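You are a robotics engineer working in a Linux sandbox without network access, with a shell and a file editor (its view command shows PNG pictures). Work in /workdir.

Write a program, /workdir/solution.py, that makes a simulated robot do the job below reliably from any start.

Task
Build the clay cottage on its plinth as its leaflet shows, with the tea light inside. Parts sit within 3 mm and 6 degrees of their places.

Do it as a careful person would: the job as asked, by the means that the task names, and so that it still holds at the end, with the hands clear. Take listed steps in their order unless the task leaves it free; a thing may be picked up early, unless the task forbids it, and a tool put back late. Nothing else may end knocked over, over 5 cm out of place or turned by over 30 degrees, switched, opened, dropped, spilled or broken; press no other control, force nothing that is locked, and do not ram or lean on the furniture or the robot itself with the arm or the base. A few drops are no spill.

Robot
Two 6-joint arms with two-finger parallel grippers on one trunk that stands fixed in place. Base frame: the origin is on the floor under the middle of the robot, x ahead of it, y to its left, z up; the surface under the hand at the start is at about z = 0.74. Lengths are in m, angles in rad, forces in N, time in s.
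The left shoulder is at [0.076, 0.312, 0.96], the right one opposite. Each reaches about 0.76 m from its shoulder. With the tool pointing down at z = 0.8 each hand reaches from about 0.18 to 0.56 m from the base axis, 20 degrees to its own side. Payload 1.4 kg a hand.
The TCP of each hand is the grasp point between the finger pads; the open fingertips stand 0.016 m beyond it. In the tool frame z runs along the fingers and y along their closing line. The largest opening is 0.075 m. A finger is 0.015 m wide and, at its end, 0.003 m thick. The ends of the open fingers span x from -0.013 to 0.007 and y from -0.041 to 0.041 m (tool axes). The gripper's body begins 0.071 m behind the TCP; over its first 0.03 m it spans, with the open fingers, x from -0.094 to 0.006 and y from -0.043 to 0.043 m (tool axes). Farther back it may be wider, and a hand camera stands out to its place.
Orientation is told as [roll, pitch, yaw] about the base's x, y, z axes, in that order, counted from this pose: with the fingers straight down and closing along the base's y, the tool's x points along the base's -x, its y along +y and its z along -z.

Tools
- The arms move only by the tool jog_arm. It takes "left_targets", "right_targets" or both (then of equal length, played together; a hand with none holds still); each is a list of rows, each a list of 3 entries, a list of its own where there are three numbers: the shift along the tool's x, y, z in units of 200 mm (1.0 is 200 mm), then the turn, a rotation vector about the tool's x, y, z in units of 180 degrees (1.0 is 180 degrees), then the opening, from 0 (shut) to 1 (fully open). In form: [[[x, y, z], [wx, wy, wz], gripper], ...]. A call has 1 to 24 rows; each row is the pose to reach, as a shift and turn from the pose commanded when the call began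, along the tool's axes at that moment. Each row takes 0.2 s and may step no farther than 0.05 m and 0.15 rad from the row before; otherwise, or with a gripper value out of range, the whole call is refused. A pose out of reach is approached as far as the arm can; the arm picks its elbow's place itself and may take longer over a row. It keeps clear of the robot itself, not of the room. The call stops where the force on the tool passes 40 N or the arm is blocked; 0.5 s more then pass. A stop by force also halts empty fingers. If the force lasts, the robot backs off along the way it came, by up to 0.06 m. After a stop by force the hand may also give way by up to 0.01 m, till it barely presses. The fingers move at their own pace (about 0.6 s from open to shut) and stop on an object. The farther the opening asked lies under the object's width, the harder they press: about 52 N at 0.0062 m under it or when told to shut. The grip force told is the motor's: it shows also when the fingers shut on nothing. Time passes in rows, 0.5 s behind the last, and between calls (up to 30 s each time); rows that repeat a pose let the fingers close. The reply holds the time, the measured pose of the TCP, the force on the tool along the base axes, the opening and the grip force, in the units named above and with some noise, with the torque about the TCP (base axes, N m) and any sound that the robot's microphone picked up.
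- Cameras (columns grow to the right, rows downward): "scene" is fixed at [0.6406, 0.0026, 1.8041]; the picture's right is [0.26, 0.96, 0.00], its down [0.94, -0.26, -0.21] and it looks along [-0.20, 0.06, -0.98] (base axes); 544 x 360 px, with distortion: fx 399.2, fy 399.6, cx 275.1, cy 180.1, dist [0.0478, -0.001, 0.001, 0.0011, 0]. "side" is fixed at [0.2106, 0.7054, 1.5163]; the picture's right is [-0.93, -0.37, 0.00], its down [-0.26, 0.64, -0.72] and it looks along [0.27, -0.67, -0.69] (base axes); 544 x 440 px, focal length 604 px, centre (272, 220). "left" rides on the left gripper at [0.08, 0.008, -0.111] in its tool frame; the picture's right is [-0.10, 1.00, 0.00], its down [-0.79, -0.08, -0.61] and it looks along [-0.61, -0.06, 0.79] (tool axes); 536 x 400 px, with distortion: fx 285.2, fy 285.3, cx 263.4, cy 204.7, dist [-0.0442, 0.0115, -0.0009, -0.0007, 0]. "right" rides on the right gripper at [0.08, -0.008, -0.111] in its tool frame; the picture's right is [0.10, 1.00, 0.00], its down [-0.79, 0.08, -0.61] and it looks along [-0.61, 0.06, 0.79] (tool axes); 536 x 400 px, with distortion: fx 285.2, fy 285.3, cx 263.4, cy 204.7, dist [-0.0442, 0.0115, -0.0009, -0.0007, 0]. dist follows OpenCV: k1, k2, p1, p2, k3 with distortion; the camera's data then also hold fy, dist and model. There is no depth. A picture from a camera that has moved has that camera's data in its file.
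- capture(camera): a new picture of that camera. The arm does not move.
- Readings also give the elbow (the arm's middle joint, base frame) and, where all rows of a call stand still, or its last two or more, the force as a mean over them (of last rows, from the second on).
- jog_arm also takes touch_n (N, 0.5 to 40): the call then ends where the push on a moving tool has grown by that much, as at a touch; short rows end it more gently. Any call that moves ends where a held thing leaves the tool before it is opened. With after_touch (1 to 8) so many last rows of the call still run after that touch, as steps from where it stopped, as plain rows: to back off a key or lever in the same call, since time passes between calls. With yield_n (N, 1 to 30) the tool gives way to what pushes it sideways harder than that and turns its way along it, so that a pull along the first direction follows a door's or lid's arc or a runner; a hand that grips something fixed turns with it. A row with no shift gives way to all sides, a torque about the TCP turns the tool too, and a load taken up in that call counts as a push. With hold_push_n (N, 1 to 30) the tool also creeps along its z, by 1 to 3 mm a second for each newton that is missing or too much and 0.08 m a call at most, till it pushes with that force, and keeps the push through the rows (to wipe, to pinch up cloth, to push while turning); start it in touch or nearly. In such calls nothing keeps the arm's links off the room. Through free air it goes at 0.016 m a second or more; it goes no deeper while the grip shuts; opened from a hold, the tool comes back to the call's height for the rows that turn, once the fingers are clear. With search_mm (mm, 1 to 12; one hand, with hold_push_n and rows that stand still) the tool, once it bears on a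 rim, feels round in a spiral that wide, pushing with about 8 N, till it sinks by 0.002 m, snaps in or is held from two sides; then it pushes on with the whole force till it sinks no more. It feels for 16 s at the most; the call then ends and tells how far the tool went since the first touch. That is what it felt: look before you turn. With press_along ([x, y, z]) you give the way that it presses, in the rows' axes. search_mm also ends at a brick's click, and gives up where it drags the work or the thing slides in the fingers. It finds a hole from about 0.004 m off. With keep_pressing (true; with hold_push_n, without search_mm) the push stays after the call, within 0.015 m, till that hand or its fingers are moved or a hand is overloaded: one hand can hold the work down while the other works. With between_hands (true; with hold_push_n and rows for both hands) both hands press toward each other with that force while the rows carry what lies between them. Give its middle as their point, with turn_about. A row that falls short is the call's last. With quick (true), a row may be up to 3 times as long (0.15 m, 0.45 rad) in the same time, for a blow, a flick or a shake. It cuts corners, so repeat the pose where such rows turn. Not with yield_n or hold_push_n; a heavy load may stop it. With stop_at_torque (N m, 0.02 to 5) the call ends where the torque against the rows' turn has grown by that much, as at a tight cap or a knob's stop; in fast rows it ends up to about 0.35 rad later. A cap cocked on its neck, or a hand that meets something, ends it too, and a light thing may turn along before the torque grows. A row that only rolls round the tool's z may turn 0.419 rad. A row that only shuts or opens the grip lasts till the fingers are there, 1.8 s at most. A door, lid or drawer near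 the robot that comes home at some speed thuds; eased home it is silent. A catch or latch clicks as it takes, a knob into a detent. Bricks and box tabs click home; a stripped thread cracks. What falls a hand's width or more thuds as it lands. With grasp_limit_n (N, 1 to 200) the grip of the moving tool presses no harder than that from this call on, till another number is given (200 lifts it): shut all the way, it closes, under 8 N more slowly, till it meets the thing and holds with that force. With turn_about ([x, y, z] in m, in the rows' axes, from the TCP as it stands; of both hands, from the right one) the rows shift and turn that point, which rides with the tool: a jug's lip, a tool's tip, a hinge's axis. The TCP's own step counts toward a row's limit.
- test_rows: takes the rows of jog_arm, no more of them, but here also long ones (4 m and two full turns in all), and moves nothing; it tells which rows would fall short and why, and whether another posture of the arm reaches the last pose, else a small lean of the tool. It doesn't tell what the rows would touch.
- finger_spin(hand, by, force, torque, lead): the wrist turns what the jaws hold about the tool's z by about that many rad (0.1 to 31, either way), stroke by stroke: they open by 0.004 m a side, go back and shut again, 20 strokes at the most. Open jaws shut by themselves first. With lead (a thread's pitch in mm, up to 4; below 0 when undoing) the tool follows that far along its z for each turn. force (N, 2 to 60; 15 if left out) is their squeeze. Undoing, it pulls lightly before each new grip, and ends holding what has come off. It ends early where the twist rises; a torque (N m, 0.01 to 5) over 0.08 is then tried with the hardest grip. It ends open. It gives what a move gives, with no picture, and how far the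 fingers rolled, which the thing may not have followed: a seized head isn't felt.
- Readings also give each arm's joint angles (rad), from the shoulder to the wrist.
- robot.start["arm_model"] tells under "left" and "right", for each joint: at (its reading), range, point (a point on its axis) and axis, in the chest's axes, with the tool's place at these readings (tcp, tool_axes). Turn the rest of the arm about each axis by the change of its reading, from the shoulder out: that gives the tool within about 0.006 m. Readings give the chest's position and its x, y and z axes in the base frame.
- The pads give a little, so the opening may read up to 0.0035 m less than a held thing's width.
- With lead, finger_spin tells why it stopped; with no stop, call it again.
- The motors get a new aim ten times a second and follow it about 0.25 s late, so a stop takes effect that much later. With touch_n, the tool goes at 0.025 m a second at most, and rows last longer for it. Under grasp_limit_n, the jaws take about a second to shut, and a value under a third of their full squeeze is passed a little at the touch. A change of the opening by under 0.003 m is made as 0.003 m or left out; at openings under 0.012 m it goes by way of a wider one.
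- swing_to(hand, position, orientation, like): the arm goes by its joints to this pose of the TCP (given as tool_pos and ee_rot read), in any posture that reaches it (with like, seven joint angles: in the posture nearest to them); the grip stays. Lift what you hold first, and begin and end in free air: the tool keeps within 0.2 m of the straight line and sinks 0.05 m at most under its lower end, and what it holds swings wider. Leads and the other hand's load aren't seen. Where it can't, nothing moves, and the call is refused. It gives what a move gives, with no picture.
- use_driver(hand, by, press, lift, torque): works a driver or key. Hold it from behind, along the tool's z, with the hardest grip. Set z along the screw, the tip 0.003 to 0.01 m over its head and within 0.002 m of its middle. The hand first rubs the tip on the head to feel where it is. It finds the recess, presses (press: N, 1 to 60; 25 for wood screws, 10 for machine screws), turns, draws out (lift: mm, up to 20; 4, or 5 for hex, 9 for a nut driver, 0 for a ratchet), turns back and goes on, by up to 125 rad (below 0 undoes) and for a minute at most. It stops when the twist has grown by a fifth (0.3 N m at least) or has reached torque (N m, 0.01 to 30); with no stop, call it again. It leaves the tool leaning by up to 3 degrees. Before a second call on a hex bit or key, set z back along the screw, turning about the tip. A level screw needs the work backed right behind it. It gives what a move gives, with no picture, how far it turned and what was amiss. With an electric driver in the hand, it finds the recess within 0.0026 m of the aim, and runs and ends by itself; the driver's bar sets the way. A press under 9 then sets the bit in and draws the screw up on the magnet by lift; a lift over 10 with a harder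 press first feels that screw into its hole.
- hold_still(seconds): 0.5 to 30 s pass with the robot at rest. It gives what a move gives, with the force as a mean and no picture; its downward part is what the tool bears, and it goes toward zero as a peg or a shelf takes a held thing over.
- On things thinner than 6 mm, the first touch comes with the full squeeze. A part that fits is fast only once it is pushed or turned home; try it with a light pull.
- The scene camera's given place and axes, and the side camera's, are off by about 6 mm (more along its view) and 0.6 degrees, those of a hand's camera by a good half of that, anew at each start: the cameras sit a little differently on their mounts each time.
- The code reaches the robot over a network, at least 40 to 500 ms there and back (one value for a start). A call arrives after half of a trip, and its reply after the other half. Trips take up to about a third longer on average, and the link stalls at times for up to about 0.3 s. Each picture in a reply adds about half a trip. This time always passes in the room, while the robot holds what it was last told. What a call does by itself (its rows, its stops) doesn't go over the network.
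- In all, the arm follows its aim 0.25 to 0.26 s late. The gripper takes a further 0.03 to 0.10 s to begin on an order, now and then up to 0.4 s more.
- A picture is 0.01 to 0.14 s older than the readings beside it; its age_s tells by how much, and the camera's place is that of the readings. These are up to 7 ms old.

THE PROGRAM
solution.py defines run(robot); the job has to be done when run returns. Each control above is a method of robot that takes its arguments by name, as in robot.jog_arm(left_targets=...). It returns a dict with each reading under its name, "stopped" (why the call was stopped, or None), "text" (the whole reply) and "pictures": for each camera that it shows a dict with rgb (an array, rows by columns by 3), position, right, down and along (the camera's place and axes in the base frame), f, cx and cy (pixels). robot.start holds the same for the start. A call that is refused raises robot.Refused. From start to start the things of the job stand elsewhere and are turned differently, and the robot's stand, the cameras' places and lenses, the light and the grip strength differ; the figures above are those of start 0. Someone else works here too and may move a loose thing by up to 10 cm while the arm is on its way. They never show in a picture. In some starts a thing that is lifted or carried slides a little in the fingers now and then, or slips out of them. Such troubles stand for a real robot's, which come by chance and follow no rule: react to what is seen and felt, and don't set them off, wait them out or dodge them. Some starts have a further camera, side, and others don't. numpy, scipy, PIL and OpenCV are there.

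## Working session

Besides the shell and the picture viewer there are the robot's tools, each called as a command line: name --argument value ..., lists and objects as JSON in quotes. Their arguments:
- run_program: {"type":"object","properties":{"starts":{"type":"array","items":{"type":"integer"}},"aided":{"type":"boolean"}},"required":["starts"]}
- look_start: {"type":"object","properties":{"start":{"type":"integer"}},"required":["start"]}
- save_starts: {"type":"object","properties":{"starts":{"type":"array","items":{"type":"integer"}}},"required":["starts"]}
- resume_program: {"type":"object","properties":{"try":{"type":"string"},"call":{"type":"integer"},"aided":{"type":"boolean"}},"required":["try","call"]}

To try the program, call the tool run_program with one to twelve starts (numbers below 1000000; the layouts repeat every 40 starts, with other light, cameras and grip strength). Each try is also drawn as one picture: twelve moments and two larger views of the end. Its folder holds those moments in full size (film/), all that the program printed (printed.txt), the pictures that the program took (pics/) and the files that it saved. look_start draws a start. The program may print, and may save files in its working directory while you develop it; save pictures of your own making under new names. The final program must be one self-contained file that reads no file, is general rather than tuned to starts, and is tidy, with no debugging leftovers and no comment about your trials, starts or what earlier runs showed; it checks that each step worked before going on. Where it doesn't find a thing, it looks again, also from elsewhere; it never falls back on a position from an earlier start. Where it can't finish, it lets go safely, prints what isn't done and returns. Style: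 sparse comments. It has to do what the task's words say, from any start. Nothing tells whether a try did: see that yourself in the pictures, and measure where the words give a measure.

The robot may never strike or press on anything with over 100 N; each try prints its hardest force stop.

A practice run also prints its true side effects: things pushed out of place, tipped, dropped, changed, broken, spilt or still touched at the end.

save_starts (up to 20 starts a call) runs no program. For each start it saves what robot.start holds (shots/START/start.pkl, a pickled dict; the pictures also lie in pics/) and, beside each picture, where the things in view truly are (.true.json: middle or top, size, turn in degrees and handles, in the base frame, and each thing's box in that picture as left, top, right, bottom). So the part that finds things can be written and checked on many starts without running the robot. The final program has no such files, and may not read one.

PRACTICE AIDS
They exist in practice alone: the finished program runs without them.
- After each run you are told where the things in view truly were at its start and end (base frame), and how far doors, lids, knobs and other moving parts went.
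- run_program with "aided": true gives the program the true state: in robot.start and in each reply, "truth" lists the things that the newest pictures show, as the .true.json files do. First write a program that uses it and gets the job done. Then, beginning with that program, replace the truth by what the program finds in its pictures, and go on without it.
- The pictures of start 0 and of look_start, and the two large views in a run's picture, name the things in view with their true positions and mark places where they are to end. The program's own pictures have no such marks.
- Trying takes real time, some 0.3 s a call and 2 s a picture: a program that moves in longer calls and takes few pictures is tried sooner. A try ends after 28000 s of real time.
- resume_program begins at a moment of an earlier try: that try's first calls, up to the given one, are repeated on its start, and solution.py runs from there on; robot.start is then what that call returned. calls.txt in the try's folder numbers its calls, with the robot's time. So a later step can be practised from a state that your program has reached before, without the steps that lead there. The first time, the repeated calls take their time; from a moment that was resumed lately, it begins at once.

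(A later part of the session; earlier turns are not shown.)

```bash
cd /workdir && ls && wc -l src/*.py
```

```text
bundle.py
calib0.py
dev0.py
dev1.py
dev2.py
dev_live.py
ed.py
exp
exp_arms.py
exp_ins.py
faces.py
fitgrip.py
fitkin.py
fitpart.py
fitpl.py
fitsb.py
ins.py
kitpar.py
lay.py
mk.sh
mont.py
old
oracle.py
pics
plfit.pkl
pv.py
replay.py
runs
rv.py
sbfit.pkl
shots
solution.py
src
src_old1
src_old2
src_old3
start0
step.py
summ.py
t.py
t2.py
v
   171 src/a_base.py
   259 src/b_geo.py
   131 src/c_kit.py
   158 src/d_world.py
   399 src/e_view.py
   134 src/f_scene.py
   212 src/g_hand.py
   148 src/h_plan.py
   546 src/i_job.py
  2158 total
```

```bash
cd /workdir && cat src/g_hand.py
```

```text
# ---------------------------------------------------------------- moving

CRUISE, STROKE, ARM_PAD = TABLE + 0.1, 0.045, 0.02
LEVEL = np.array([1, 1, 0, 0, 0, 1])


class Trouble(Exception):
    """A step did not go as planned."""


def lifted(q, by):
    """The arm drawn up at the shoulder, with the hand keeping its lean as far as it can."""
    q = q.copy()
    q[1] -= by
    q[3] = min(q[3] + by, UPPER[3] - 0.1)
    return q


def hand_shape(T, opening):
    return [Block(gripper_at(round(opening * 1e4)), T), Block(WRIST, T)]


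def arm_shape(s, q, opening):
    frames = links(s, q)
    return hand_shape(frames[-1], opening) + [Block(model, frames[j]) for j, model in LIMBS.items()]


@functools.lru_cache(maxsize=None)
def padded(model):
    model = copy.copy(model)
    model.hulls = [planes - (0, 0, 0, ARM_PAD) for planes in model.hulls]
    model.bounds = model.bounds[0] - ARM_PAD, model.bounds[1] + ARM_PAD
    return model


def keep_out(blocks):
    """The room that the robot keeps free round an arm."""
    return [Block(padded(block.model), block.T) for block in blocks]


class Hand:
    """One arm with its gripper and camera. Poses are true ones unless they are called orders."""

    def __init__(self, world, side):
        self.world, self.robot, self.side, self.s = world, world.robot, side, SIGN[side]
        start = self.robot.start
        self.tool = Tool(world.filter, self.s, np.delete(start[side + '_joint angles'], 2))
        self.camera = Frame(world.filter, side)
        self.camera.put(self.tool, camera_mount(self.s), spread((2, 2, 4), 0.25))
        self.body = Frame(world.filter, 'gripper', GRIPPER)
        self.body.put(self.tool, np.eye(4), spread(0.03, 0.01))
        self.held, self.width = None, 0.0
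        self.note(start)
        self.order, self.grip = self.read_pose(), self.opening
        self.home = tool_pose(shoulder(self.s) + rz(self.s * 55 * DEG) @ (0.3, 0, 0.03), self.s * 55 * DEG, 10 * DEG)

    def note(self, reply):
        self.tool.read(np.delete(reply[self.side + '_joint angles'], 2))
        self.opening = reply[self.side + '_grip_width']
        self.body.model = gripper_at(round(self.opening * 1e4))

    @property
    def T(self):
        return self.tool.T

    def shape(self):
        return arm_shape(self.s, self.tool.q, self.opening)

    def read_pose(self):
        return links(self.s, self.tool.reading)[-1]

    def order_for(self, q):
        return links(self.s, self.tool.reading_for(q))[-1]

    def joints_for(self, T):
        q = solve_joints(self.s, T)
        q = q.clip(LOWER + self.tool.errors[0], UPPER + self.tool.errors[0])
        if norm(difference(links(self.s, q)[-1], T) * (1, 1, 1, 0.1, 0.1, 0.1)) > 0.012:
            raise Trouble(f"a pose is out of the {self.side} arm's reach")
        return q

    def send(self, orders, grips=None):
        """Plays orders as rows. Returns whether all of them ran."""
        grips = grips or [self.grip] * len(orders)
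        for first in range(0, len(orders), 24):
            batch = list(zip(orders, grips))[first:first + 24]
            steps = [(log(inv(self.order) @ T), grip) for T, grip in batch]
            rows = [[(d[:3] / 0.2).tolist(), (d[3:] / np.pi).tolist(), float(np.clip(grip / FULL_OPENING, 0, 1))] for d, grip in steps]
            try:
                reply = self.robot.jog_arm(**{self.side + '_targets': rows})
            except self.robot.Refused as refusal:
                raise Trouble(f'the {self.side} arm refused a move: {refusal}') from None
            self.note(reply)
            whole = not reply['stopped'] and 'out of reach' not in reply['text']
            self.order, self.grip = batch[-1][0] if whole else self.read_pose(), batch[-1][1]
            if self.held and self.opening < self.width - 0.005:
                part, self.held = self.held, None
                part.lose()
                raise Trouble(f'the {part.kind} slipped out of the fingers')
            if 'other arm' in reply['text'] or reply['stopped']:
                raise Trouble(f'the {self.side} arm was stopped')
            if not whole:
                return False
        return True

    def towards(self, goals, step):
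        """Orders that lead through the goals in straight lines."""
        orders = [self.order]
        for goal in goals:
            origin, gap = orders[-1], log(inv(orders[-1]) @ goal)
            n = int(max(norm(gap[:3]) / step, norm(gap[3:]) / min(0.13, 5 * step))) + 1
            orders += [between(origin, goal, (k + 1) / n) for k in range(n)]
        return orders[1:]

    def go(self, *poses, step=0.02, mend=0.5):
        """Moves in straight lines. Starting in free air, it can make up for a share of what the arm lags behind its order."""
        self.order = moved(self.order, (difference(self.read_pose(), self.order) * mend).clip(-spread(3, 1), spread(3, 1)))
        return self.send(self.towards([self.order_for(self.joints_for(T)) for T in poses], step))

    def lower(self, T, step=0.02):
        """Goes down through what should be free air, a short way at a time."""
        start = self.T
        count = int((start[2, 3] - T[2, 3]) / 0.026) + 1 if start[2, 3] > T[2, 3] else 1
        for k in range(count):
            goal = between(start, T, (k + 1) / count)
            self.go(goal, step=step, mend=0 if k else 0.5)
            if self.T[2, 3] > goal[2, 3] + 0.008:
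                self.go(raised(self.T, 0.01), mend=0)
                raise Trouble(f'the {self.side} hand came down on something')

        self.send([self.order], [opening])

    def route(self, goal, margin=0.02):
        """Joint waypoints to a posture, over everything that stands in the way."""
        start, rng = self.tool.q, self.world.rng
        crowd = self.world.crowd([self.held], keep_out(self.world.other(self).shape()))
        unknown = Crowd([], CRUISE - margin)

        def room(q):
            gripper, wrist, _, *limbs = arm_shape(self.s, q, self.opening)
            blocks = [gripper, wrist, *limbs] + ([Block(self.held.model, gripper.T @ self.held.local)] if self.held else [])
            ahead = app(inv(links(self.s, q)[0]) @ gripper.T, (-0.044, 0, -0.1663))[0]
            return gripper.T[:3, 3], np.array([min(crowd.room(blocks), ahead - 0.04), unknown.room(blocks)])

        ends = [room(start), room(goal)]

        @functools.lru_cache(maxsize=None)
        def free(a, b):
            way = np.linspace(a, b, int(np.abs(np.subtract(a, b)) @ (20, 20, 16, 10, 10, 5)) + 2)
            for at, left in map(room, rng.permutation(way)):
                needed = np.minimum(*[had - 0.003 + np.array([0.15, 0.3]) * norm(at - end) for end, had in ends])
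                if np.any(left < needed.clip(max=margin)):
                    return False
            return True

        lifts = sorted(itertools.product((0, 0.1, 0.2, 0.35, 0.5), repeat=2), key=lambda pair: sum(pair) + max(pair))
        ways = [(start, lifted(start, up), lifted(goal, down), goal) for up, down in lifts]
        for _ in range(60):
            via = lifted(start + rng.uniform(0, 1, 6) * (goal - start) + rng.normal(0, 0.25, 6), rng.uniform(0.1, 0.7))
            up, down = rng.choice((0, 0.1, 0.2, 0.35), 2)
            ways.append((start, lifted(start, up), via.clip(LOWER + 0.3, UPPER - 0.3), lifted(goal, down), goal))
        for way in ways:
            if all(free(tuple(a), tuple(b)) for a, b in zip(way, way[1:]) if norm(b - a) > 0):
                return way

    def travel(self, T, grip=None):
        """Goes to a pose in free air, if there is a way; the other arm makes room if it has to."""
        goal, other = self.joints_for(T), self.world.other(self)
        if T is not self.home and not other.held and Crowd(keep_out(other.shape()), 0).room(arm_shape(self.s, goal, self.opening)) < 0.015:
            other.park()
        way = self.route(goal)
        if way is None and T is not self.home and not other.held:
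            other.park()
            way = self.route(goal)
        way = way or self.route(goal, 0.01)
        if way is None:
            return False
        goals = [self.order_for(q) for a, b in zip(way, way[1:]) if norm(b - a) > 0
                 for q in np.linspace(a, b, int(np.abs(b - a) @ (14, 14, 12, 8, 8, 7) / 1.5) + 2)[1:]]
        orders = self.towards(goals or [self.order], 0.04)
        grips = [self.grip if grip is None or k < len(orders) - 3 else grip for k in range(len(orders))]
        if not self.send(orders, grips) and norm(self.T[:3, 3] - T[:3, 3]) > 0.02:
            raise Trouble(f'the {self.side} arm was stopped on its way')
        return True

    def reach(self, T, grip=None):
        if not self.travel(T, grip):
            raise Trouble(f'there is no free way for the {self.side} arm')

    def over(self, T, least):
        """A pose at least that far over another, at cruising height where the arm reaches so far."""
        inward = np.r_[(shoulder(self.s) - T[:3, 3])[:2], 0]
        rise = max(least, CRUISE + 0.02 - T[2, 3] + (0.05 if self.held else 0))
        for height, pull in itertools.product(np.linspace(rise, least, 4), (0, 0.015, 0.03, -0.02)):
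            above = shifted(raised(T, height), inward / norm(inward) * pull)
            if self.tool.solve(above)[1] > 0.03 and self.world.crowd([self.held]).room(hand_shape(above, self.opening)) > 0.015:
                return above
        return raised(T, least)

    def withdraw(self):
        """Rises straight out from between things, then on to cruising height."""
        ups = [raised(self.T, height) for height in (0, 0.015, 0.03, STROKE)]
        ups = [T for T in ups if self.tool.solve(T)[1] > -0.05] or ups[:1]
        self.go(ups[-1], step=0.012, mend=0)
        self.go(self.over(self.T, 0), mend=0)

    def park(self):
        if norm(log(inv(self.T) @ self.home) * (1, 1, 1, 0.1, 0.1, 0.1)) > 0.06:
            self.travel(self.home)
```

```bash
cd /workdir && cat src/i_job.py
```

```text
# ---------------------------------------------------------------- the job

PECKS, TRIES = 7, 9
GROUND = Block(None, np.eye(4))


def landmarks(model, T, below=np.inf):
    points = model.points[model.points[:, 2] < below]
    return app(T, points[::1 + len(points) // 16])


class Job:
    def __init__(self, robot):
        self.world = World(robot)
        self.hands, self.plinth = self.world.hands, self.world.plinth
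        self.parts = [self.world[name] for name in PARTS]
        self.slides = 0
        self.dragged = collections.defaultdict(lambda: np.zeros(6))

    def holder(self, part):
        return next((hand for hand in self.hands if hand.held is part), None)

    def riders(self, thing):
        return [part for part in self.parts if part.parent is thing]

    # ------------------------------------------------------------ finding

    def free_hands(self):
        return [hand for hand in self.hands if not hand.held]

    def look_at(self, points, focus, distance=0.24, steepness=50 * DEG, hands=None, **options):
        for _ in range(3):
            hand, T = viewpoint(self.world, hands or self.free_hands(), points, distance, steepness, **options)
            if hand and (norm(log(inv(hand.T) @ T)) < 1e-6 or hand.travel(T, FULL_OPENING)):
                return self.world.look(hand, focus)
            distance *= 1.15
        raise Trouble('no camera can be brought to see the place')

    def inspect(self, thing):
        """Whether a close look shows the thing where it is thought to be."""
        across = np.zeros(3)
        for _ in range(3):
            view = self.look_at(landmarks(thing.model, thing.T), [thing, thing.parent], 0.2 + thing.model.radius / 2, ignore=[thing], across=across)
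            if thing.kind == 'roof' and thing.parent is None:
                flip = functools.partial(thing.put, None, thing.T @ spot(0, 0, 0, 180), NUDGED * (1, 1, 0.2, 0.1, 0.1, 1))
                view.explain([thing], [([thing], [(0, flip)])], 1)
            if view.found[thing].good or view.found[thing].absent:
                return view.found[thing].good
            across = view.camera.T[:3, 2] * (2, 2, 0)
        return False

    def views_of_table(self):
        for hand in self.free_hands():
            hand.park()
        yield self.world.look()
        for x, y in itertools.product((0.38, 0.56), (0, 0.22, -0.22)):
            yield self.look_at(np.array([[x, y, TABLE + 0.03]]), [], 0.34, 65 * DEG)

    def locate(self, thing):
        """Makes sure where a thing is, searching the table if it isn't where it was."""
        if thing.known and self.inspect(thing):
            return
        if thing.parent:
            self.locate(thing.parent)
            if self.inspect(thing):
                return
        thing.lose()
        for view in self.views_of_table():
            if self.world.spot(view, thing) and self.inspect(thing):
                return
            thing.local = None
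        raise Trouble(f'the {thing.kind} is nowhere to be seen')

    def get_bearings(self):
        """Finds everything, and lets each arm learn its errors by seeing the plinth from several postures."""
        world = self.world
        for hand in self.hands:
            hand.park()
        world.survey()
        if not self.plinth.known:
            self.locate(self.plinth)
        for hand in self.hands:
            across = np.zeros(3)
            for distance, steepness in (0.32, 65), (0.26, 50), (0.24, 60):
                points = landmarks(self.plinth.model, self.plinth.T)
                view = self.look_at(points, [self.plinth], distance, steepness * DEG, [hand], ignore=[self.plinth], across=across)
                view.match([hand.body])
                across = view.camera.T[:3, 2] * (2, 2, 0)
            hand.park()
        for thing in world.things.values():
            if thing.parent is None and thing is not self.plinth:
                self.locate(thing)

    # ------------------------------------------------------------ planning

    def places(self, part):
        """The part's free places, each as the thing it rests on and the pose there."""
        if part.kind == 'chimney':
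            return [(self.world['ridge'], inv(PLACES['ridge'][0]) @ PLACES['chimney'][0])]
        twins = [other for other in self.parts if other.kind == part.kind and other is not part and other.known]
        return [(self.plinth, place) for place in PLACES[part.kind]
                if all(norm((self.plinth.T @ place - twin.T)[:3, 3]) > 0.012 for twin in twins)]

    def seated(self, part):
        """Whether the part is at one of its places, with something to spare."""
        if part.parent is not self.plinth:
            return False
        error, middle = inv(self.world.socket(part)) @ part.local, part.model.middle * (0, 0, 1)
        return norm(app(error, middle) - middle) < 2.6 * MM and norm(log(error)[3:]) < 4.5 * DEG

    def covered(self, part):
        """Whether a part of a later step rests on this one or shuts it in."""
        over = {'tea light': 'roof', 'doorway gable': 'roof', 'window gable': 'roof', 'wall': 'roof', 'roof': 'ridge', 'ridge': 'chimney'}
        return any(other.kind == over.get(part.kind) for other in self.riders(self.plinth))

    def gables(self):
        return [part for part in self.riders(self.plinth) if 'gable' in part.kind]

    def holds(self, part):
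        """A part in the hand has only the grasp that it is in."""
        hand = self.holder(part)
        return (inv(part.local)[None], np.array([hand.width]), np.zeros(1)) if hand else grasps(part.kind)

    def stand(self, part, T=None, gap=TAKE_GAP, stroke=STROKE):
        bodies = [body for body in self.world.bodies() if body is not part]
        return Stand(self.hands, part.kind, part.T if T is None else T, bodies, gap, stroke, self.holds(part))

    def takes(self, part):
        if self.holder(part):
            return np.array([[[0 if hand.held is part else np.inf]] for hand in self.hands])
        return self.stand(part).costs()

    def direct_plan(self, part, noise=0.0):
        takes = self.takes(part)
        plans = [best_plan(self.world, takes, self.stand(part, base.T @ place, LEAVE_GAP, stroke_of(part.kind)), base, noise)
                 for base, place in self.places(part)]
        return min(plans, key=lambda plan: plan.cost)

    def clear_for(self, thing, T, margin, ignore=(), extra=()):
        """Whether a thing would stand on the table at that pose without touching anything."""
        group = [thing, *self.riders(thing)]
        crowd, sides = self.world.crowd([*group, *ignore], extra), ConvexHull(self.world.top).equations
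        crowd.floor = 0
        overhang = (app(T, thing.model.verts)[:, :2] @ sides[:, :2].T + sides[:, 2]).max()
        return overhang < 0.01 and crowd.room([Block(body.model, T @ inv(thing.T) @ body.T) for body in group]) > margin - thing.model.fuzz

    def relay_plan(self, part, reserved=()):
        """A move to a free spot on the table, best one from which the part can be taken to its place."""
        bodies = [body for body in self.world.bodies() if body is not part]
        stand = functools.partial(Stand, self.hands, part.kind)
        leaves = np.min([stand(base.T @ place, bodies, LEAVE_GAP, stroke_of(part.kind)).costs().min(2) for base, place in self.places(part)], 0)
        leaves += grasps(part.kind)[2]
        rest = pose((0, 0, TABLE - part.model.verts[:, 2].min()))
        takes, holds = self.takes(part), self.holds(part)
        arriving, leaving = stand(rest, [], TAKE_GAP, holds=holds), stand(rest, [], TAKE_GAP)
        spots = []
        for x, y, yaw in self.world.rng.uniform((0.24, -0.34, -np.pi), (0.58, 0.34, np.pi), (400, 3)):
            move = pose((x, y, 0), rz(yaw))
            onward = min((leaving.costs(move).min(2) + leaves).min(), 2 * HOPELESS)
            spots.append(((takes.min(2) + arriving.costs(move).min(2) + arriving.base_costs).min() + onward + norm(part.T[:2, 3] - (x, y)), move @ rest))
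        best = np.inf, None
        for cost, T in sorted(spots, key=cheapness):
            if cost < best[0] and self.clear_for(part, T, 0.03, extra=reserved):
                plan = best_plan(self.world, takes, self.stand(part, T), GROUND)
                cost = plan.cost + min((stand(T, bodies, TAKE_GAP).costs().min(2) + leaves).min(), 2 * HOPELESS)
                best = min(best, (cost, plan), key=cheapness)
        if best[0] > 2 * HOPELESS and not (best[1] and (reserved or self.holder(part))):
            raise Trouble(f'no grasp brings the {part.kind} to its place')
        return best[1]

    def effort(self, part):
        """How hard the part is to bring to its place, as a function of how its board or the plinth is moved."""
        source = self.stand(part)
        free = PLACES[part.kind] if part.kind == 'chimney' else [place for _, place in self.places(part)]
        place = free[-part.name.endswith('2')]
        bodies = [self.plinth] + [Block(MODELS[kind], self.plinth.T @ other) for kind, other in finished_before(part.kind) if other is not place]
        target = Stand(self.hands, part.kind, self.plinth.T @ place, bodies, LEAVE_GAP, stroke_of(part.kind))
        takes, leaves = source.costs().min(2), target.costs().min(2)
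        if part.parent is None:
            takes = takes.clip(max=2.5)
        elif np.isinf(takes.min()):
            takes = 1 + source.costs(pose(0.2 * (shoulder(np.sign(part.T[1, 3])) - part.T[:3, 3]) * (1, 1, 0))).min(2)

        def cost(thing, move):
            total = takes + target.costs(move).min(2) if thing is self.plinth else source.costs(move).min(2) + leaves
            return min((total + source.base_costs).min(), 2 * HOPELESS)
        return cost

    def efforts(self, thing):
        """The costs of all parts that are still to come from a board or to the plinth, as a function of its pose."""
        parts = [part for part in self.parts if part.known and not self.seated(part) and not self.holder(part)]
        efforts = [self.effort(part) for part in parts if thing in (self.plinth, part.parent)]
        return lambda T: np.array([0] + [effort(thing, T @ inv(thing.T)) for effort in efforts])

    def bring_near(self, thing):
        """Slides the plinth or a board to where the arms manage its parts better, loose parts making way. Returns whether it did."""
        rng, efforts, is_plinth = self.world.rng, self.efforts(thing), thing is self.plinth
        now = efforts(thing.T)
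        if now.max() < AWKWARD:
            return False
        loose = [part for part in self.riders(None) if part.known and self.takes(part).min() < AWKWARD]
        inward = np.r_[(0.36, 0 if is_plinth else 0.3 * np.sign(thing.T[1, 3])) - thing.T[:2, 3], 0, 0, 0, 0]
        options = [(now.sum() + now.max() - 1.5, np.zeros(6), [], [])]
        for k in range(400):
            scatter = rng.normal(0, spread(45, 30 * is_plinth) * LEVEL)
            by = scatter + inward * rng.uniform(0, 1) if k < 280 else 0.3 * scatter + min(options, key=cheapness)[1]
            way = [Block(thing.model, moved(thing.T, by * share)) for share in (1, 0.75, 0.5, 0.25)]
            if all(self.clear_for(thing, block.T, margin, loose) for block, margin in zip(way, (0.014, 0.01, 0.007, 0.003))):
                costs, blocking = efforts(way[0].T), [part for part in loose if Crowd(way, 0).room([part]) < 0.02]
                trouble = (12 if is_plinth else 25) * norm(by[:3]) + 1.5 * abs(by[5]) + 3 * len(blocking)
                options.append((costs.sum() + costs.max() + trouble, by, way, blocking))
        for cost, by, way, blocking in sorted(options, key=cheapness)[:20]:
            if cost < options[0][0] and self.handle_for(thing, by):
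                for part in blocking:
                    self.carry(part, self.relay_plan(part, way))
                return self.slide(thing, by)
        return False

    def put_back(self, board):
        """Slides a board back once its parts are in reach from there, at the latest before the last one leaves."""
        dragged = self.dragged[board]
        if norm(dragged[:3]) > 0.038 or abs(dragged[5]) > 20 * DEG:
            by = -dragged * max(1 - 0.015 / norm(dragged[:3]), 0.5)
            if len(self.riders(board)) == 1 or self.efforts(board)(moved(board.T, by)).max() < AWKWARD:
                return self.clear_for(board, moved(board.T, by), 0.003) and self.slide(board, by)

    # ------------------------------------------------------------ handling

    def see(self, hand, thing):
        if not self.world.look(hand, [thing, thing.parent]).found[thing].good:
            raise Trouble(f'the {thing.kind} is not where it was')

    def approach(self, hand, thing, take, opening):
        """Comes down on a thing by eye, to a pose in its frame."""
        hand.reach(hand.over(thing.T @ take, STROKE), opening)
        self.see(hand, thing)
        for height in STROKE, 0.022:
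            hand.lower(raised(thing.T @ take, height))
            self.see(hand, thing)

    def grasp(self, part, plan, gap=TAKE_GAP):
        hand = plan.hand
        self.approach(hand, part, plan.take, plan.width + gap)
        for _ in range(3):
            hand.lower(part.T @ plan.take, 0.008)
            self.world.look(hand, [part])
            if norm(log(inv(part.T @ plan.take) @ hand.T)[:3]) < 0.002:
                break
        hand.set_grip(0)
        if not -0.005 < hand.opening - plan.width < 0.003:
            self.release(hand, plan.width, part)
            raise Trouble(f'the fingers missed the {part.kind}')

    def release(self, hand, width, part):
        """Takes the strain off, opens as wide as there is room for, and leaves upwards."""
        crowd = Crowd([body for body in self.world.bodies() if body is not part and body.model.mats[0] not in (LAWN, WOOD)], 0)
        gaps = [gap for gap in (0.012, 0.016, 0.022) if part is not self.plinth
                and crowd.room([block for h in (0, 0.02) for block in hand_shape(raised(hand.T, h), width + gap)]) > 0.003]
        hand.go(hand.T, mend=0)
        hand.set_grip(width + max(gaps, default=LEAVE_GAP))
        hand.withdraw()

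    def handle_for(self, thing, by):
        """How to hold a thing to slide it so: the plinth by its grooves while they are free, else by a part that stands in it."""
        move, options = moved(thing.T, by) @ inv(thing.T), []
        bare = thing is self.plinth and len(self.riders(thing)) < 2
        for handle in [thing] if bare else [part for part in self.riders(thing) if thing is not self.plinth or part.kind in PLATES]:
            stand = self.stand(handle, gap=0.006 if bare else TAKE_GAP)
            total = stand.costs() + stand.costs(move) + stand.base_costs[:, None] + (0 if bare else 15 * norm(handle.local[:2, 3]) + (handle.kind in ROUND))
            h, g, k = np.unravel_index(total.argmin(), total.shape)
            options.append((Plan(total[h, g, k], self.hands[h], stand.widths[g], stand.turns[k] @ stand.G[g], None, None), handle, stand.gap))
        return min((option for option in options if np.isfinite(option[0].cost)), key=lambda option: option[0].cost, default=None)

    def slide(self, thing, by):
        """Drags the plinth or a board over the table. Returns whether a grasp allowed it."""
        if not (hold := self.handle_for(thing, by)):
            return False
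        plan, handle, gap = hold
        hand = plan.hand
        self.grasp(handle, plan, gap)
        before, in_hand = thing.T, inv(hand.T) @ thing.T
        aim = goal = raised(moved(before, by) @ inv(in_hand), -0.001)
        try:
            for _ in range(4):
                hand.go(aim, step=0.008, mend=0)
                short = difference(goal, hand.T) * LEVEL
                if norm(short[:3]) < 0.004:
                    break
                aim = moved(aim, short)
        finally:
            now = hand.T @ in_hand
            thing.put(None, pose((*now[:2, 3], before[2, 3]), rz(heading(now))), spread((3, 3, 0.5), (0.1, 0.1, 3)))
            self.dragged[thing] += difference(thing.T, before) * LEVEL
            self.release(hand, plan.width, handle)
        felt = thing.T
        self.locate(thing)
        self.dragged[thing] += difference(thing.T, felt) * LEVEL
        return True

    def fetch(self, part):
        """Draws a part that lies too far out nearer, with the shut fingertips pressed on its top. Returns whether it could."""
        corners = app(part.T, part.model.verts[part.model.solids[0]])
        points = corners.mean(0) + 0.7 * (corners - corners.mean(0))
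        points[:, 2] = corners[:, 2].max()
        others, itself, options = self.world.crowd([part]), Crowd([part]), []
        for hand, point, swerve, pitch, length in itertools.product(self.hands, points, (0, -0.5, 0.5), (52, 42), (0.09, 0.05)):
            azimuth = np.arctan2(*(point - shoulder(hand.s))[1::-1])
            shift = rz(azimuth + swerve) @ (-length, 0, 0)
            way = [tool_pose(point + share * shift, azimuth, (pitch - 15 * share) * DEG) @ spot(-6, 0, -14.3) for share in (0, 0.5, 1)]
            cost = strain(hand, way[0], STROKE) + abs(swerve) - 20 * length + 20 * norm(np.cross(point - corners.mean(0), shift / length))
            if np.isfinite(cost) and itself.room(hand_shape(raised(way[0], 0.003), 0)) > 0.002 and self.clear_for(part, shifted(part.T, shift), 0.012):
                if others.room([block for T in way for block in hand_shape(T, 0)]) > 0.005:
                    options.append((cost, hand, [inv(part.T) @ T for T in way], shift))
        if not options:
            return False
        _, hand, way, shift = min(options, key=cheapness)
        self.approach(hand, part, way[0], 0)
        hand.go(raised(part.T @ way[0], 0.006))
        hand.go(*[raised(part.T @ T, -0.005) for T in way], step=0.005)
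        part.put(None, shifted(part.T, shift), spread((8, 8, 0.5), (0.1, 0.1, 10)))
        hand.withdraw()
        self.locate(part)
        return True

    def station(self, part, plan):
        """Sets the other hand to watch the part's foot where it is to go, clear of the arm that carries it."""
        hand, leave = plan.hand, plan.base.T @ plan.leave
        busy = [block for T in (leave, part.T) for height in (0, 0.04, 0.08)
                for block in arm_shape(hand.s, solve_joints(hand.s, raised(T @ plan.take, height)), plan.width + TAKE_GAP)]
        across = (leave @ plan.take @ hand.camera.local)[:3, 2] * (1.5, 1.5, 0)
        try:
            view = self.look_at(landmarks(part.model, raised(leave, 0.008), 0.025), [self.plinth, plan.base], 0.24, 30 * DEG,
                                [self.world.other(hand)], ignore=[part], busy=busy, across=across)
        except Trouble:
            self.world.other(hand).park()
            return
        if view.found[plan.base].absent:
            raise Trouble(f'the {plan.base.kind} is not where it was')

    def pick(self, part, plan):
        hand = plan.hand
        self.grasp(part, plan)
        offset = log(inv(hand.T) @ part.T @ plan.take) * (1, 0, 1, 0, 1, 0)
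        part.put(hand.tool, exp(offset) @ inv(plan.take), spread((1, 0.3, 1), (0.6, 1.5, 0.6)))
        hand.held, hand.width = part, plan.width
        hand.withdraw()
        self.world.look(hand)

    def ways_in(self, part, plan, gate):
        """The ways through a gate, those with the most room for the hand, the arm and the part first."""
        hand, leave, options = plan.hand, plan.base.T @ plan.leave, []
        crowd = Crowd([body for body in self.world.bodies() if body is not part and body is not self.plinth], 0)
        for a, b in itertools.product((1, -1) if gate.tip else (1,), (1, -1) if gate.lean else (1,)):
            way = way_in(part.kind, gate, a, b)
            poses = leave @ np.array(way[:4])
            tools = poses @ inv(part.local)
            room = crowd.room([block for T in tools for block in hand_shape(T, hand.opening)])
            beside = crowd.room([Block(part.model, T) for T in poses])
            options.append((np.exp(-room / 0.002) + np.exp(-hand.tool.solve(tools)[1].min() / 0.04) - 100 * min(beside, 0.003), way))
        return [way for cost, way in sorted(options, key=cheapness) if cost < min(options, key=cheapness)[0] + 0.3]

    def watch(self, plan, *focus):
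        views = [self.world.look(hand, [self.plinth, *focus]) for hand in (self.world.other(plan.hand), plan.hand)]
        if all(view.found[plan.base].absent for view in views):
            raise Trouble(f'the {plan.base.kind} is not where it was')
        return views

    def insert(self, part, plan, gate):
        """Leads the held part through a gate, trying anew wherever it catches."""
        hand, ways = plan.hand, self.ways_in(part, plan, gate)

        def goal(offset):
            return plan.base.T @ plan.leave @ offset @ inv(part.local)

        for peck in range(PECKS):
            aside = exp(self.world.rng.normal(0, spread(0.6, 0.4) * LEVEL) * (peck > 1))
            hover, *way = aside @ np.array(ways[peck % len(ways)])
            if peck:
                hand.go(goal(raised(hover, 0.004)), step=0.008, mend=0)
            hand.lower(goal(hover), 0.008)
            self.watch(plan)
            hand.go(*map(goal, [hover, *way]), step=0.0025)
            part.loosen(PUSHED / 2)
            hand.tool.loosen(0.7)
            self.watch(plan)
            if (inv(plan.base.T @ plan.leave) @ part.T)[2, 3] < max(gate.height - 9, 2.5) * MM:
                return
        hand.go(goal(pose((0, 0, stroke_of(part.kind)))), step=0.008, mend=0)
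        raise Trouble(f'the {part.kind} does not go into its place')

    def place(self, part, plan):
        """Brings the held part to a pose on a base, lets go, and sees that it stays there."""
        hand, base = plan.hand, plan.base
        gates = [Gate(0)] if base is GROUND else GATES[part.kind]
        entry = plan.leave @ spot(0, 0, gates[0].height + 15)
        hand.reach(hand.over(base.T @ entry @ inv(part.local), 0.006))
        if not any(self.watch(plan, base)[0].found[thing].good for thing in (base, part)):
            self.station(part, plan)
        hand.lower(base.T @ entry @ inv(part.local))
        self.watch(plan)
        for gate in gates:
            self.insert(part, plan, gate)
        part.hand_to(None if base is GROUND else self.plinth, spread(0.7, 1))
        if base is self.plinth and part.kind not in ('roof', 'ridge'):
            part.put(base, self.world.socket(part), ON_PLINTH)
        hand.held = None
        self.release(hand, hand.width, part)
        if not any(view.found[part].good for view in self.watch(plan, part, *self.gables())):
            self.locate(part)

    def straighten(self, part, noise):
        """Pushes a plate that leans in its groove upright, with the shut fingertips. Returns whether there was a way."""
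        upright = self.plinth.T @ self.world.socket(part)
        error = inv(upright) @ part.T
        if part.kind not in PLATES or norm(error[:3, 3]) > 0.003 or abs(error[1, 2]) < 0.03:
            return False
        out, options = np.sign(error[1, 2]) * upright[:3, 1], []
        itself, leaning, others = Crowd([Block(part.model, upright)], 0), Crowd([part], 0), self.world.crowd([part])
        for _ in range(500):
            x, z, yaw, pitch = self.world.rng.uniform((-0.4, 0.45, -np.pi, -0.9), (0.4, 0.75, np.pi, 0.9))
            aim = app(upright, part.model.verts.max(0) * (x, 0, z))
            T = tool_pose(aim + 0.015 * out, yaw, pitch) @ spot(0, 0, -14)
            options += [(strain(hand, T, STROKE) + abs(x) + self.world.rng.uniform(0, noise), hand, T) for hand in self.hands]
        for cost, hand, T in sorted(options, key=cheapness):
            for _ in range(4):
                T = shifted(T, -out * itself.room(hand_shape(T, 0)))
            start, end = shifted(T, 0.014 * out), shifted(T, -0.001 * out)
            way_down = [block for height in (0, 0.015, 0.03, STROKE) for block in hand_shape(raised(start, height), 0)]
            tips = app(T, gripper_at(0).skin[gripper_at(0).skin[:, 2] > 0])
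            if np.isfinite(cost) and itself.distances(tips).min() < 0.001 and leaning.room(way_down) > 0.003:
                if others.room(way_down + hand_shape(end, 0)) > 0.004:
                    break
        else:
            return False
        start, end = inv(self.plinth.T) @ start, inv(self.plinth.T) @ end
        self.approach(hand, self.plinth, start, 0)
        hand.lower(self.plinth.T @ start, 0.008)
        self.world.look(hand, [self.plinth])
        hand.go(self.plinth.T @ end, step=0.0025)
        hand.go(self.plinth.T @ start, step=0.008, mend=0)
        hand.withdraw()
        self.locate(part)
        return True

    def carry(self, part, plan):
        self.station(part, plan)
        if not self.holder(part):
            self.pick(part, plan)
        self.place(part, plan)

    # ------------------------------------------------------------ the whole

    def advance(self, part, noise):
        """Takes the next step that brings a part to its place."""
        if part.parent is self.plinth:
            self.locate(part)
            if self.seated(part) or part.parent is self.plinth and self.straighten(part, noise):
                return
            if self.covered(part):
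                raise Trouble(f'the {part.kind} is askew under other parts')
        if len(self.riders(self.plinth)) < 2 and not self.holder(part) and self.slides < 3 and self.bring_near(self.plinth):
            self.slides += 1
            return
        board = next((self.world[name] for name in STORE if part.parent is self.world[name]), None)
        if board and self.put_back(board):
            return
        plan = self.direct_plan(part, noise)
        if board and plan.cost > AWKWARD + noise and self.bring_near(board):
            return
        if plan.cost > HOPELESS + noise:
            if np.isinf(self.takes(part).min()) and self.fetch(part):
                return
            if not self.holder(part) and part.parent and self.bring_near(self.plinth):
                return
            plan = self.relay_plan(part)
        self.carry(part, plan)

    def next_part(self):
        """A part in the hand, or else the nearest of the first step that isn't finished."""
        for parts in [[hand.held for hand in self.hands if hand.held]] + [[self.world[name] for name in step] for step in STEPS]:
            parts = [part for part in parts if not self.seated(part)]
            if parts:
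                return min(parts, key=lambda part: part.T[0, 3] if part.known else 0)

    def recover(self, part):
        for hand in self.hands:
            if self.world.crowd([hand.held]).room(hand_shape(hand.T, hand.opening)) < 0.02:
                hand.withdraw()
        self.locate(self.plinth)
        if not self.holder(part):
            self.locate(part)

    def review(self):
        """Looks at the cottage from all round, and searches for any part that doesn't show where it should."""
        riders, views = self.riders(self.plinth), []
        for angle in 45, 135, 225, 315:
            points = app(self.plinth.T, np.array([[0, 12, 40], [60, 0, 20], [-60, 0, 20]]) * MM)
            views.append(self.look_at(points, [self.plinth, *riders], 0.27, 40 * DEG, ignore=riders, towards=self.plinth.T[:3, :3] @ rz(angle * DEG)[0]))
        for part in riders:
            if any(view.found[part].absent for view in views) and not any(view.found[part].good for view in views):
                self.locate(part)

    def build(self):
        tries, troubles = collections.Counter(), collections.Counter()
        troubled = reviewed = False
        while (part := self.next_part()) or not reviewed:
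            tries[part] += 1
            if tries[part] > TRIES:
                return
            try:
                if troubled or part and not part.known:
                    self.recover(part or self.plinth)
                troubled, reviewed = False, not part
                if not part:
                    self.review()
                elif not self.seated(part):
                    self.advance(part, 0.4 * troubles[part])
            except Trouble as trouble:
                print(f'Trying again: {trouble}.')
                troubles[part] += 1
                troubled = True

    def finish(self):
        """Sets down whatever is still held, takes the hands away and reports."""
        for hand in self.hands * 3:
            with contextlib.suppress(Trouble):
                if hand.held:
                    self.carry(hand.held, self.relay_plan(hand.held))
                hand.park()
        missing = [part.name for part in self.parts if not self.seated(part)]
        print('Not in place: ' + ', '.join(missing) + '.' if missing else 'The cottage is built.')


def run(robot):
    job = Job(robot)
    for _ in range(3):
        try:
            job.get_bearings()
        except Trouble as trouble:
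            print(f'Looking again: {trouble}.')
        else:
            job.build()
            break
    job.finish()
```

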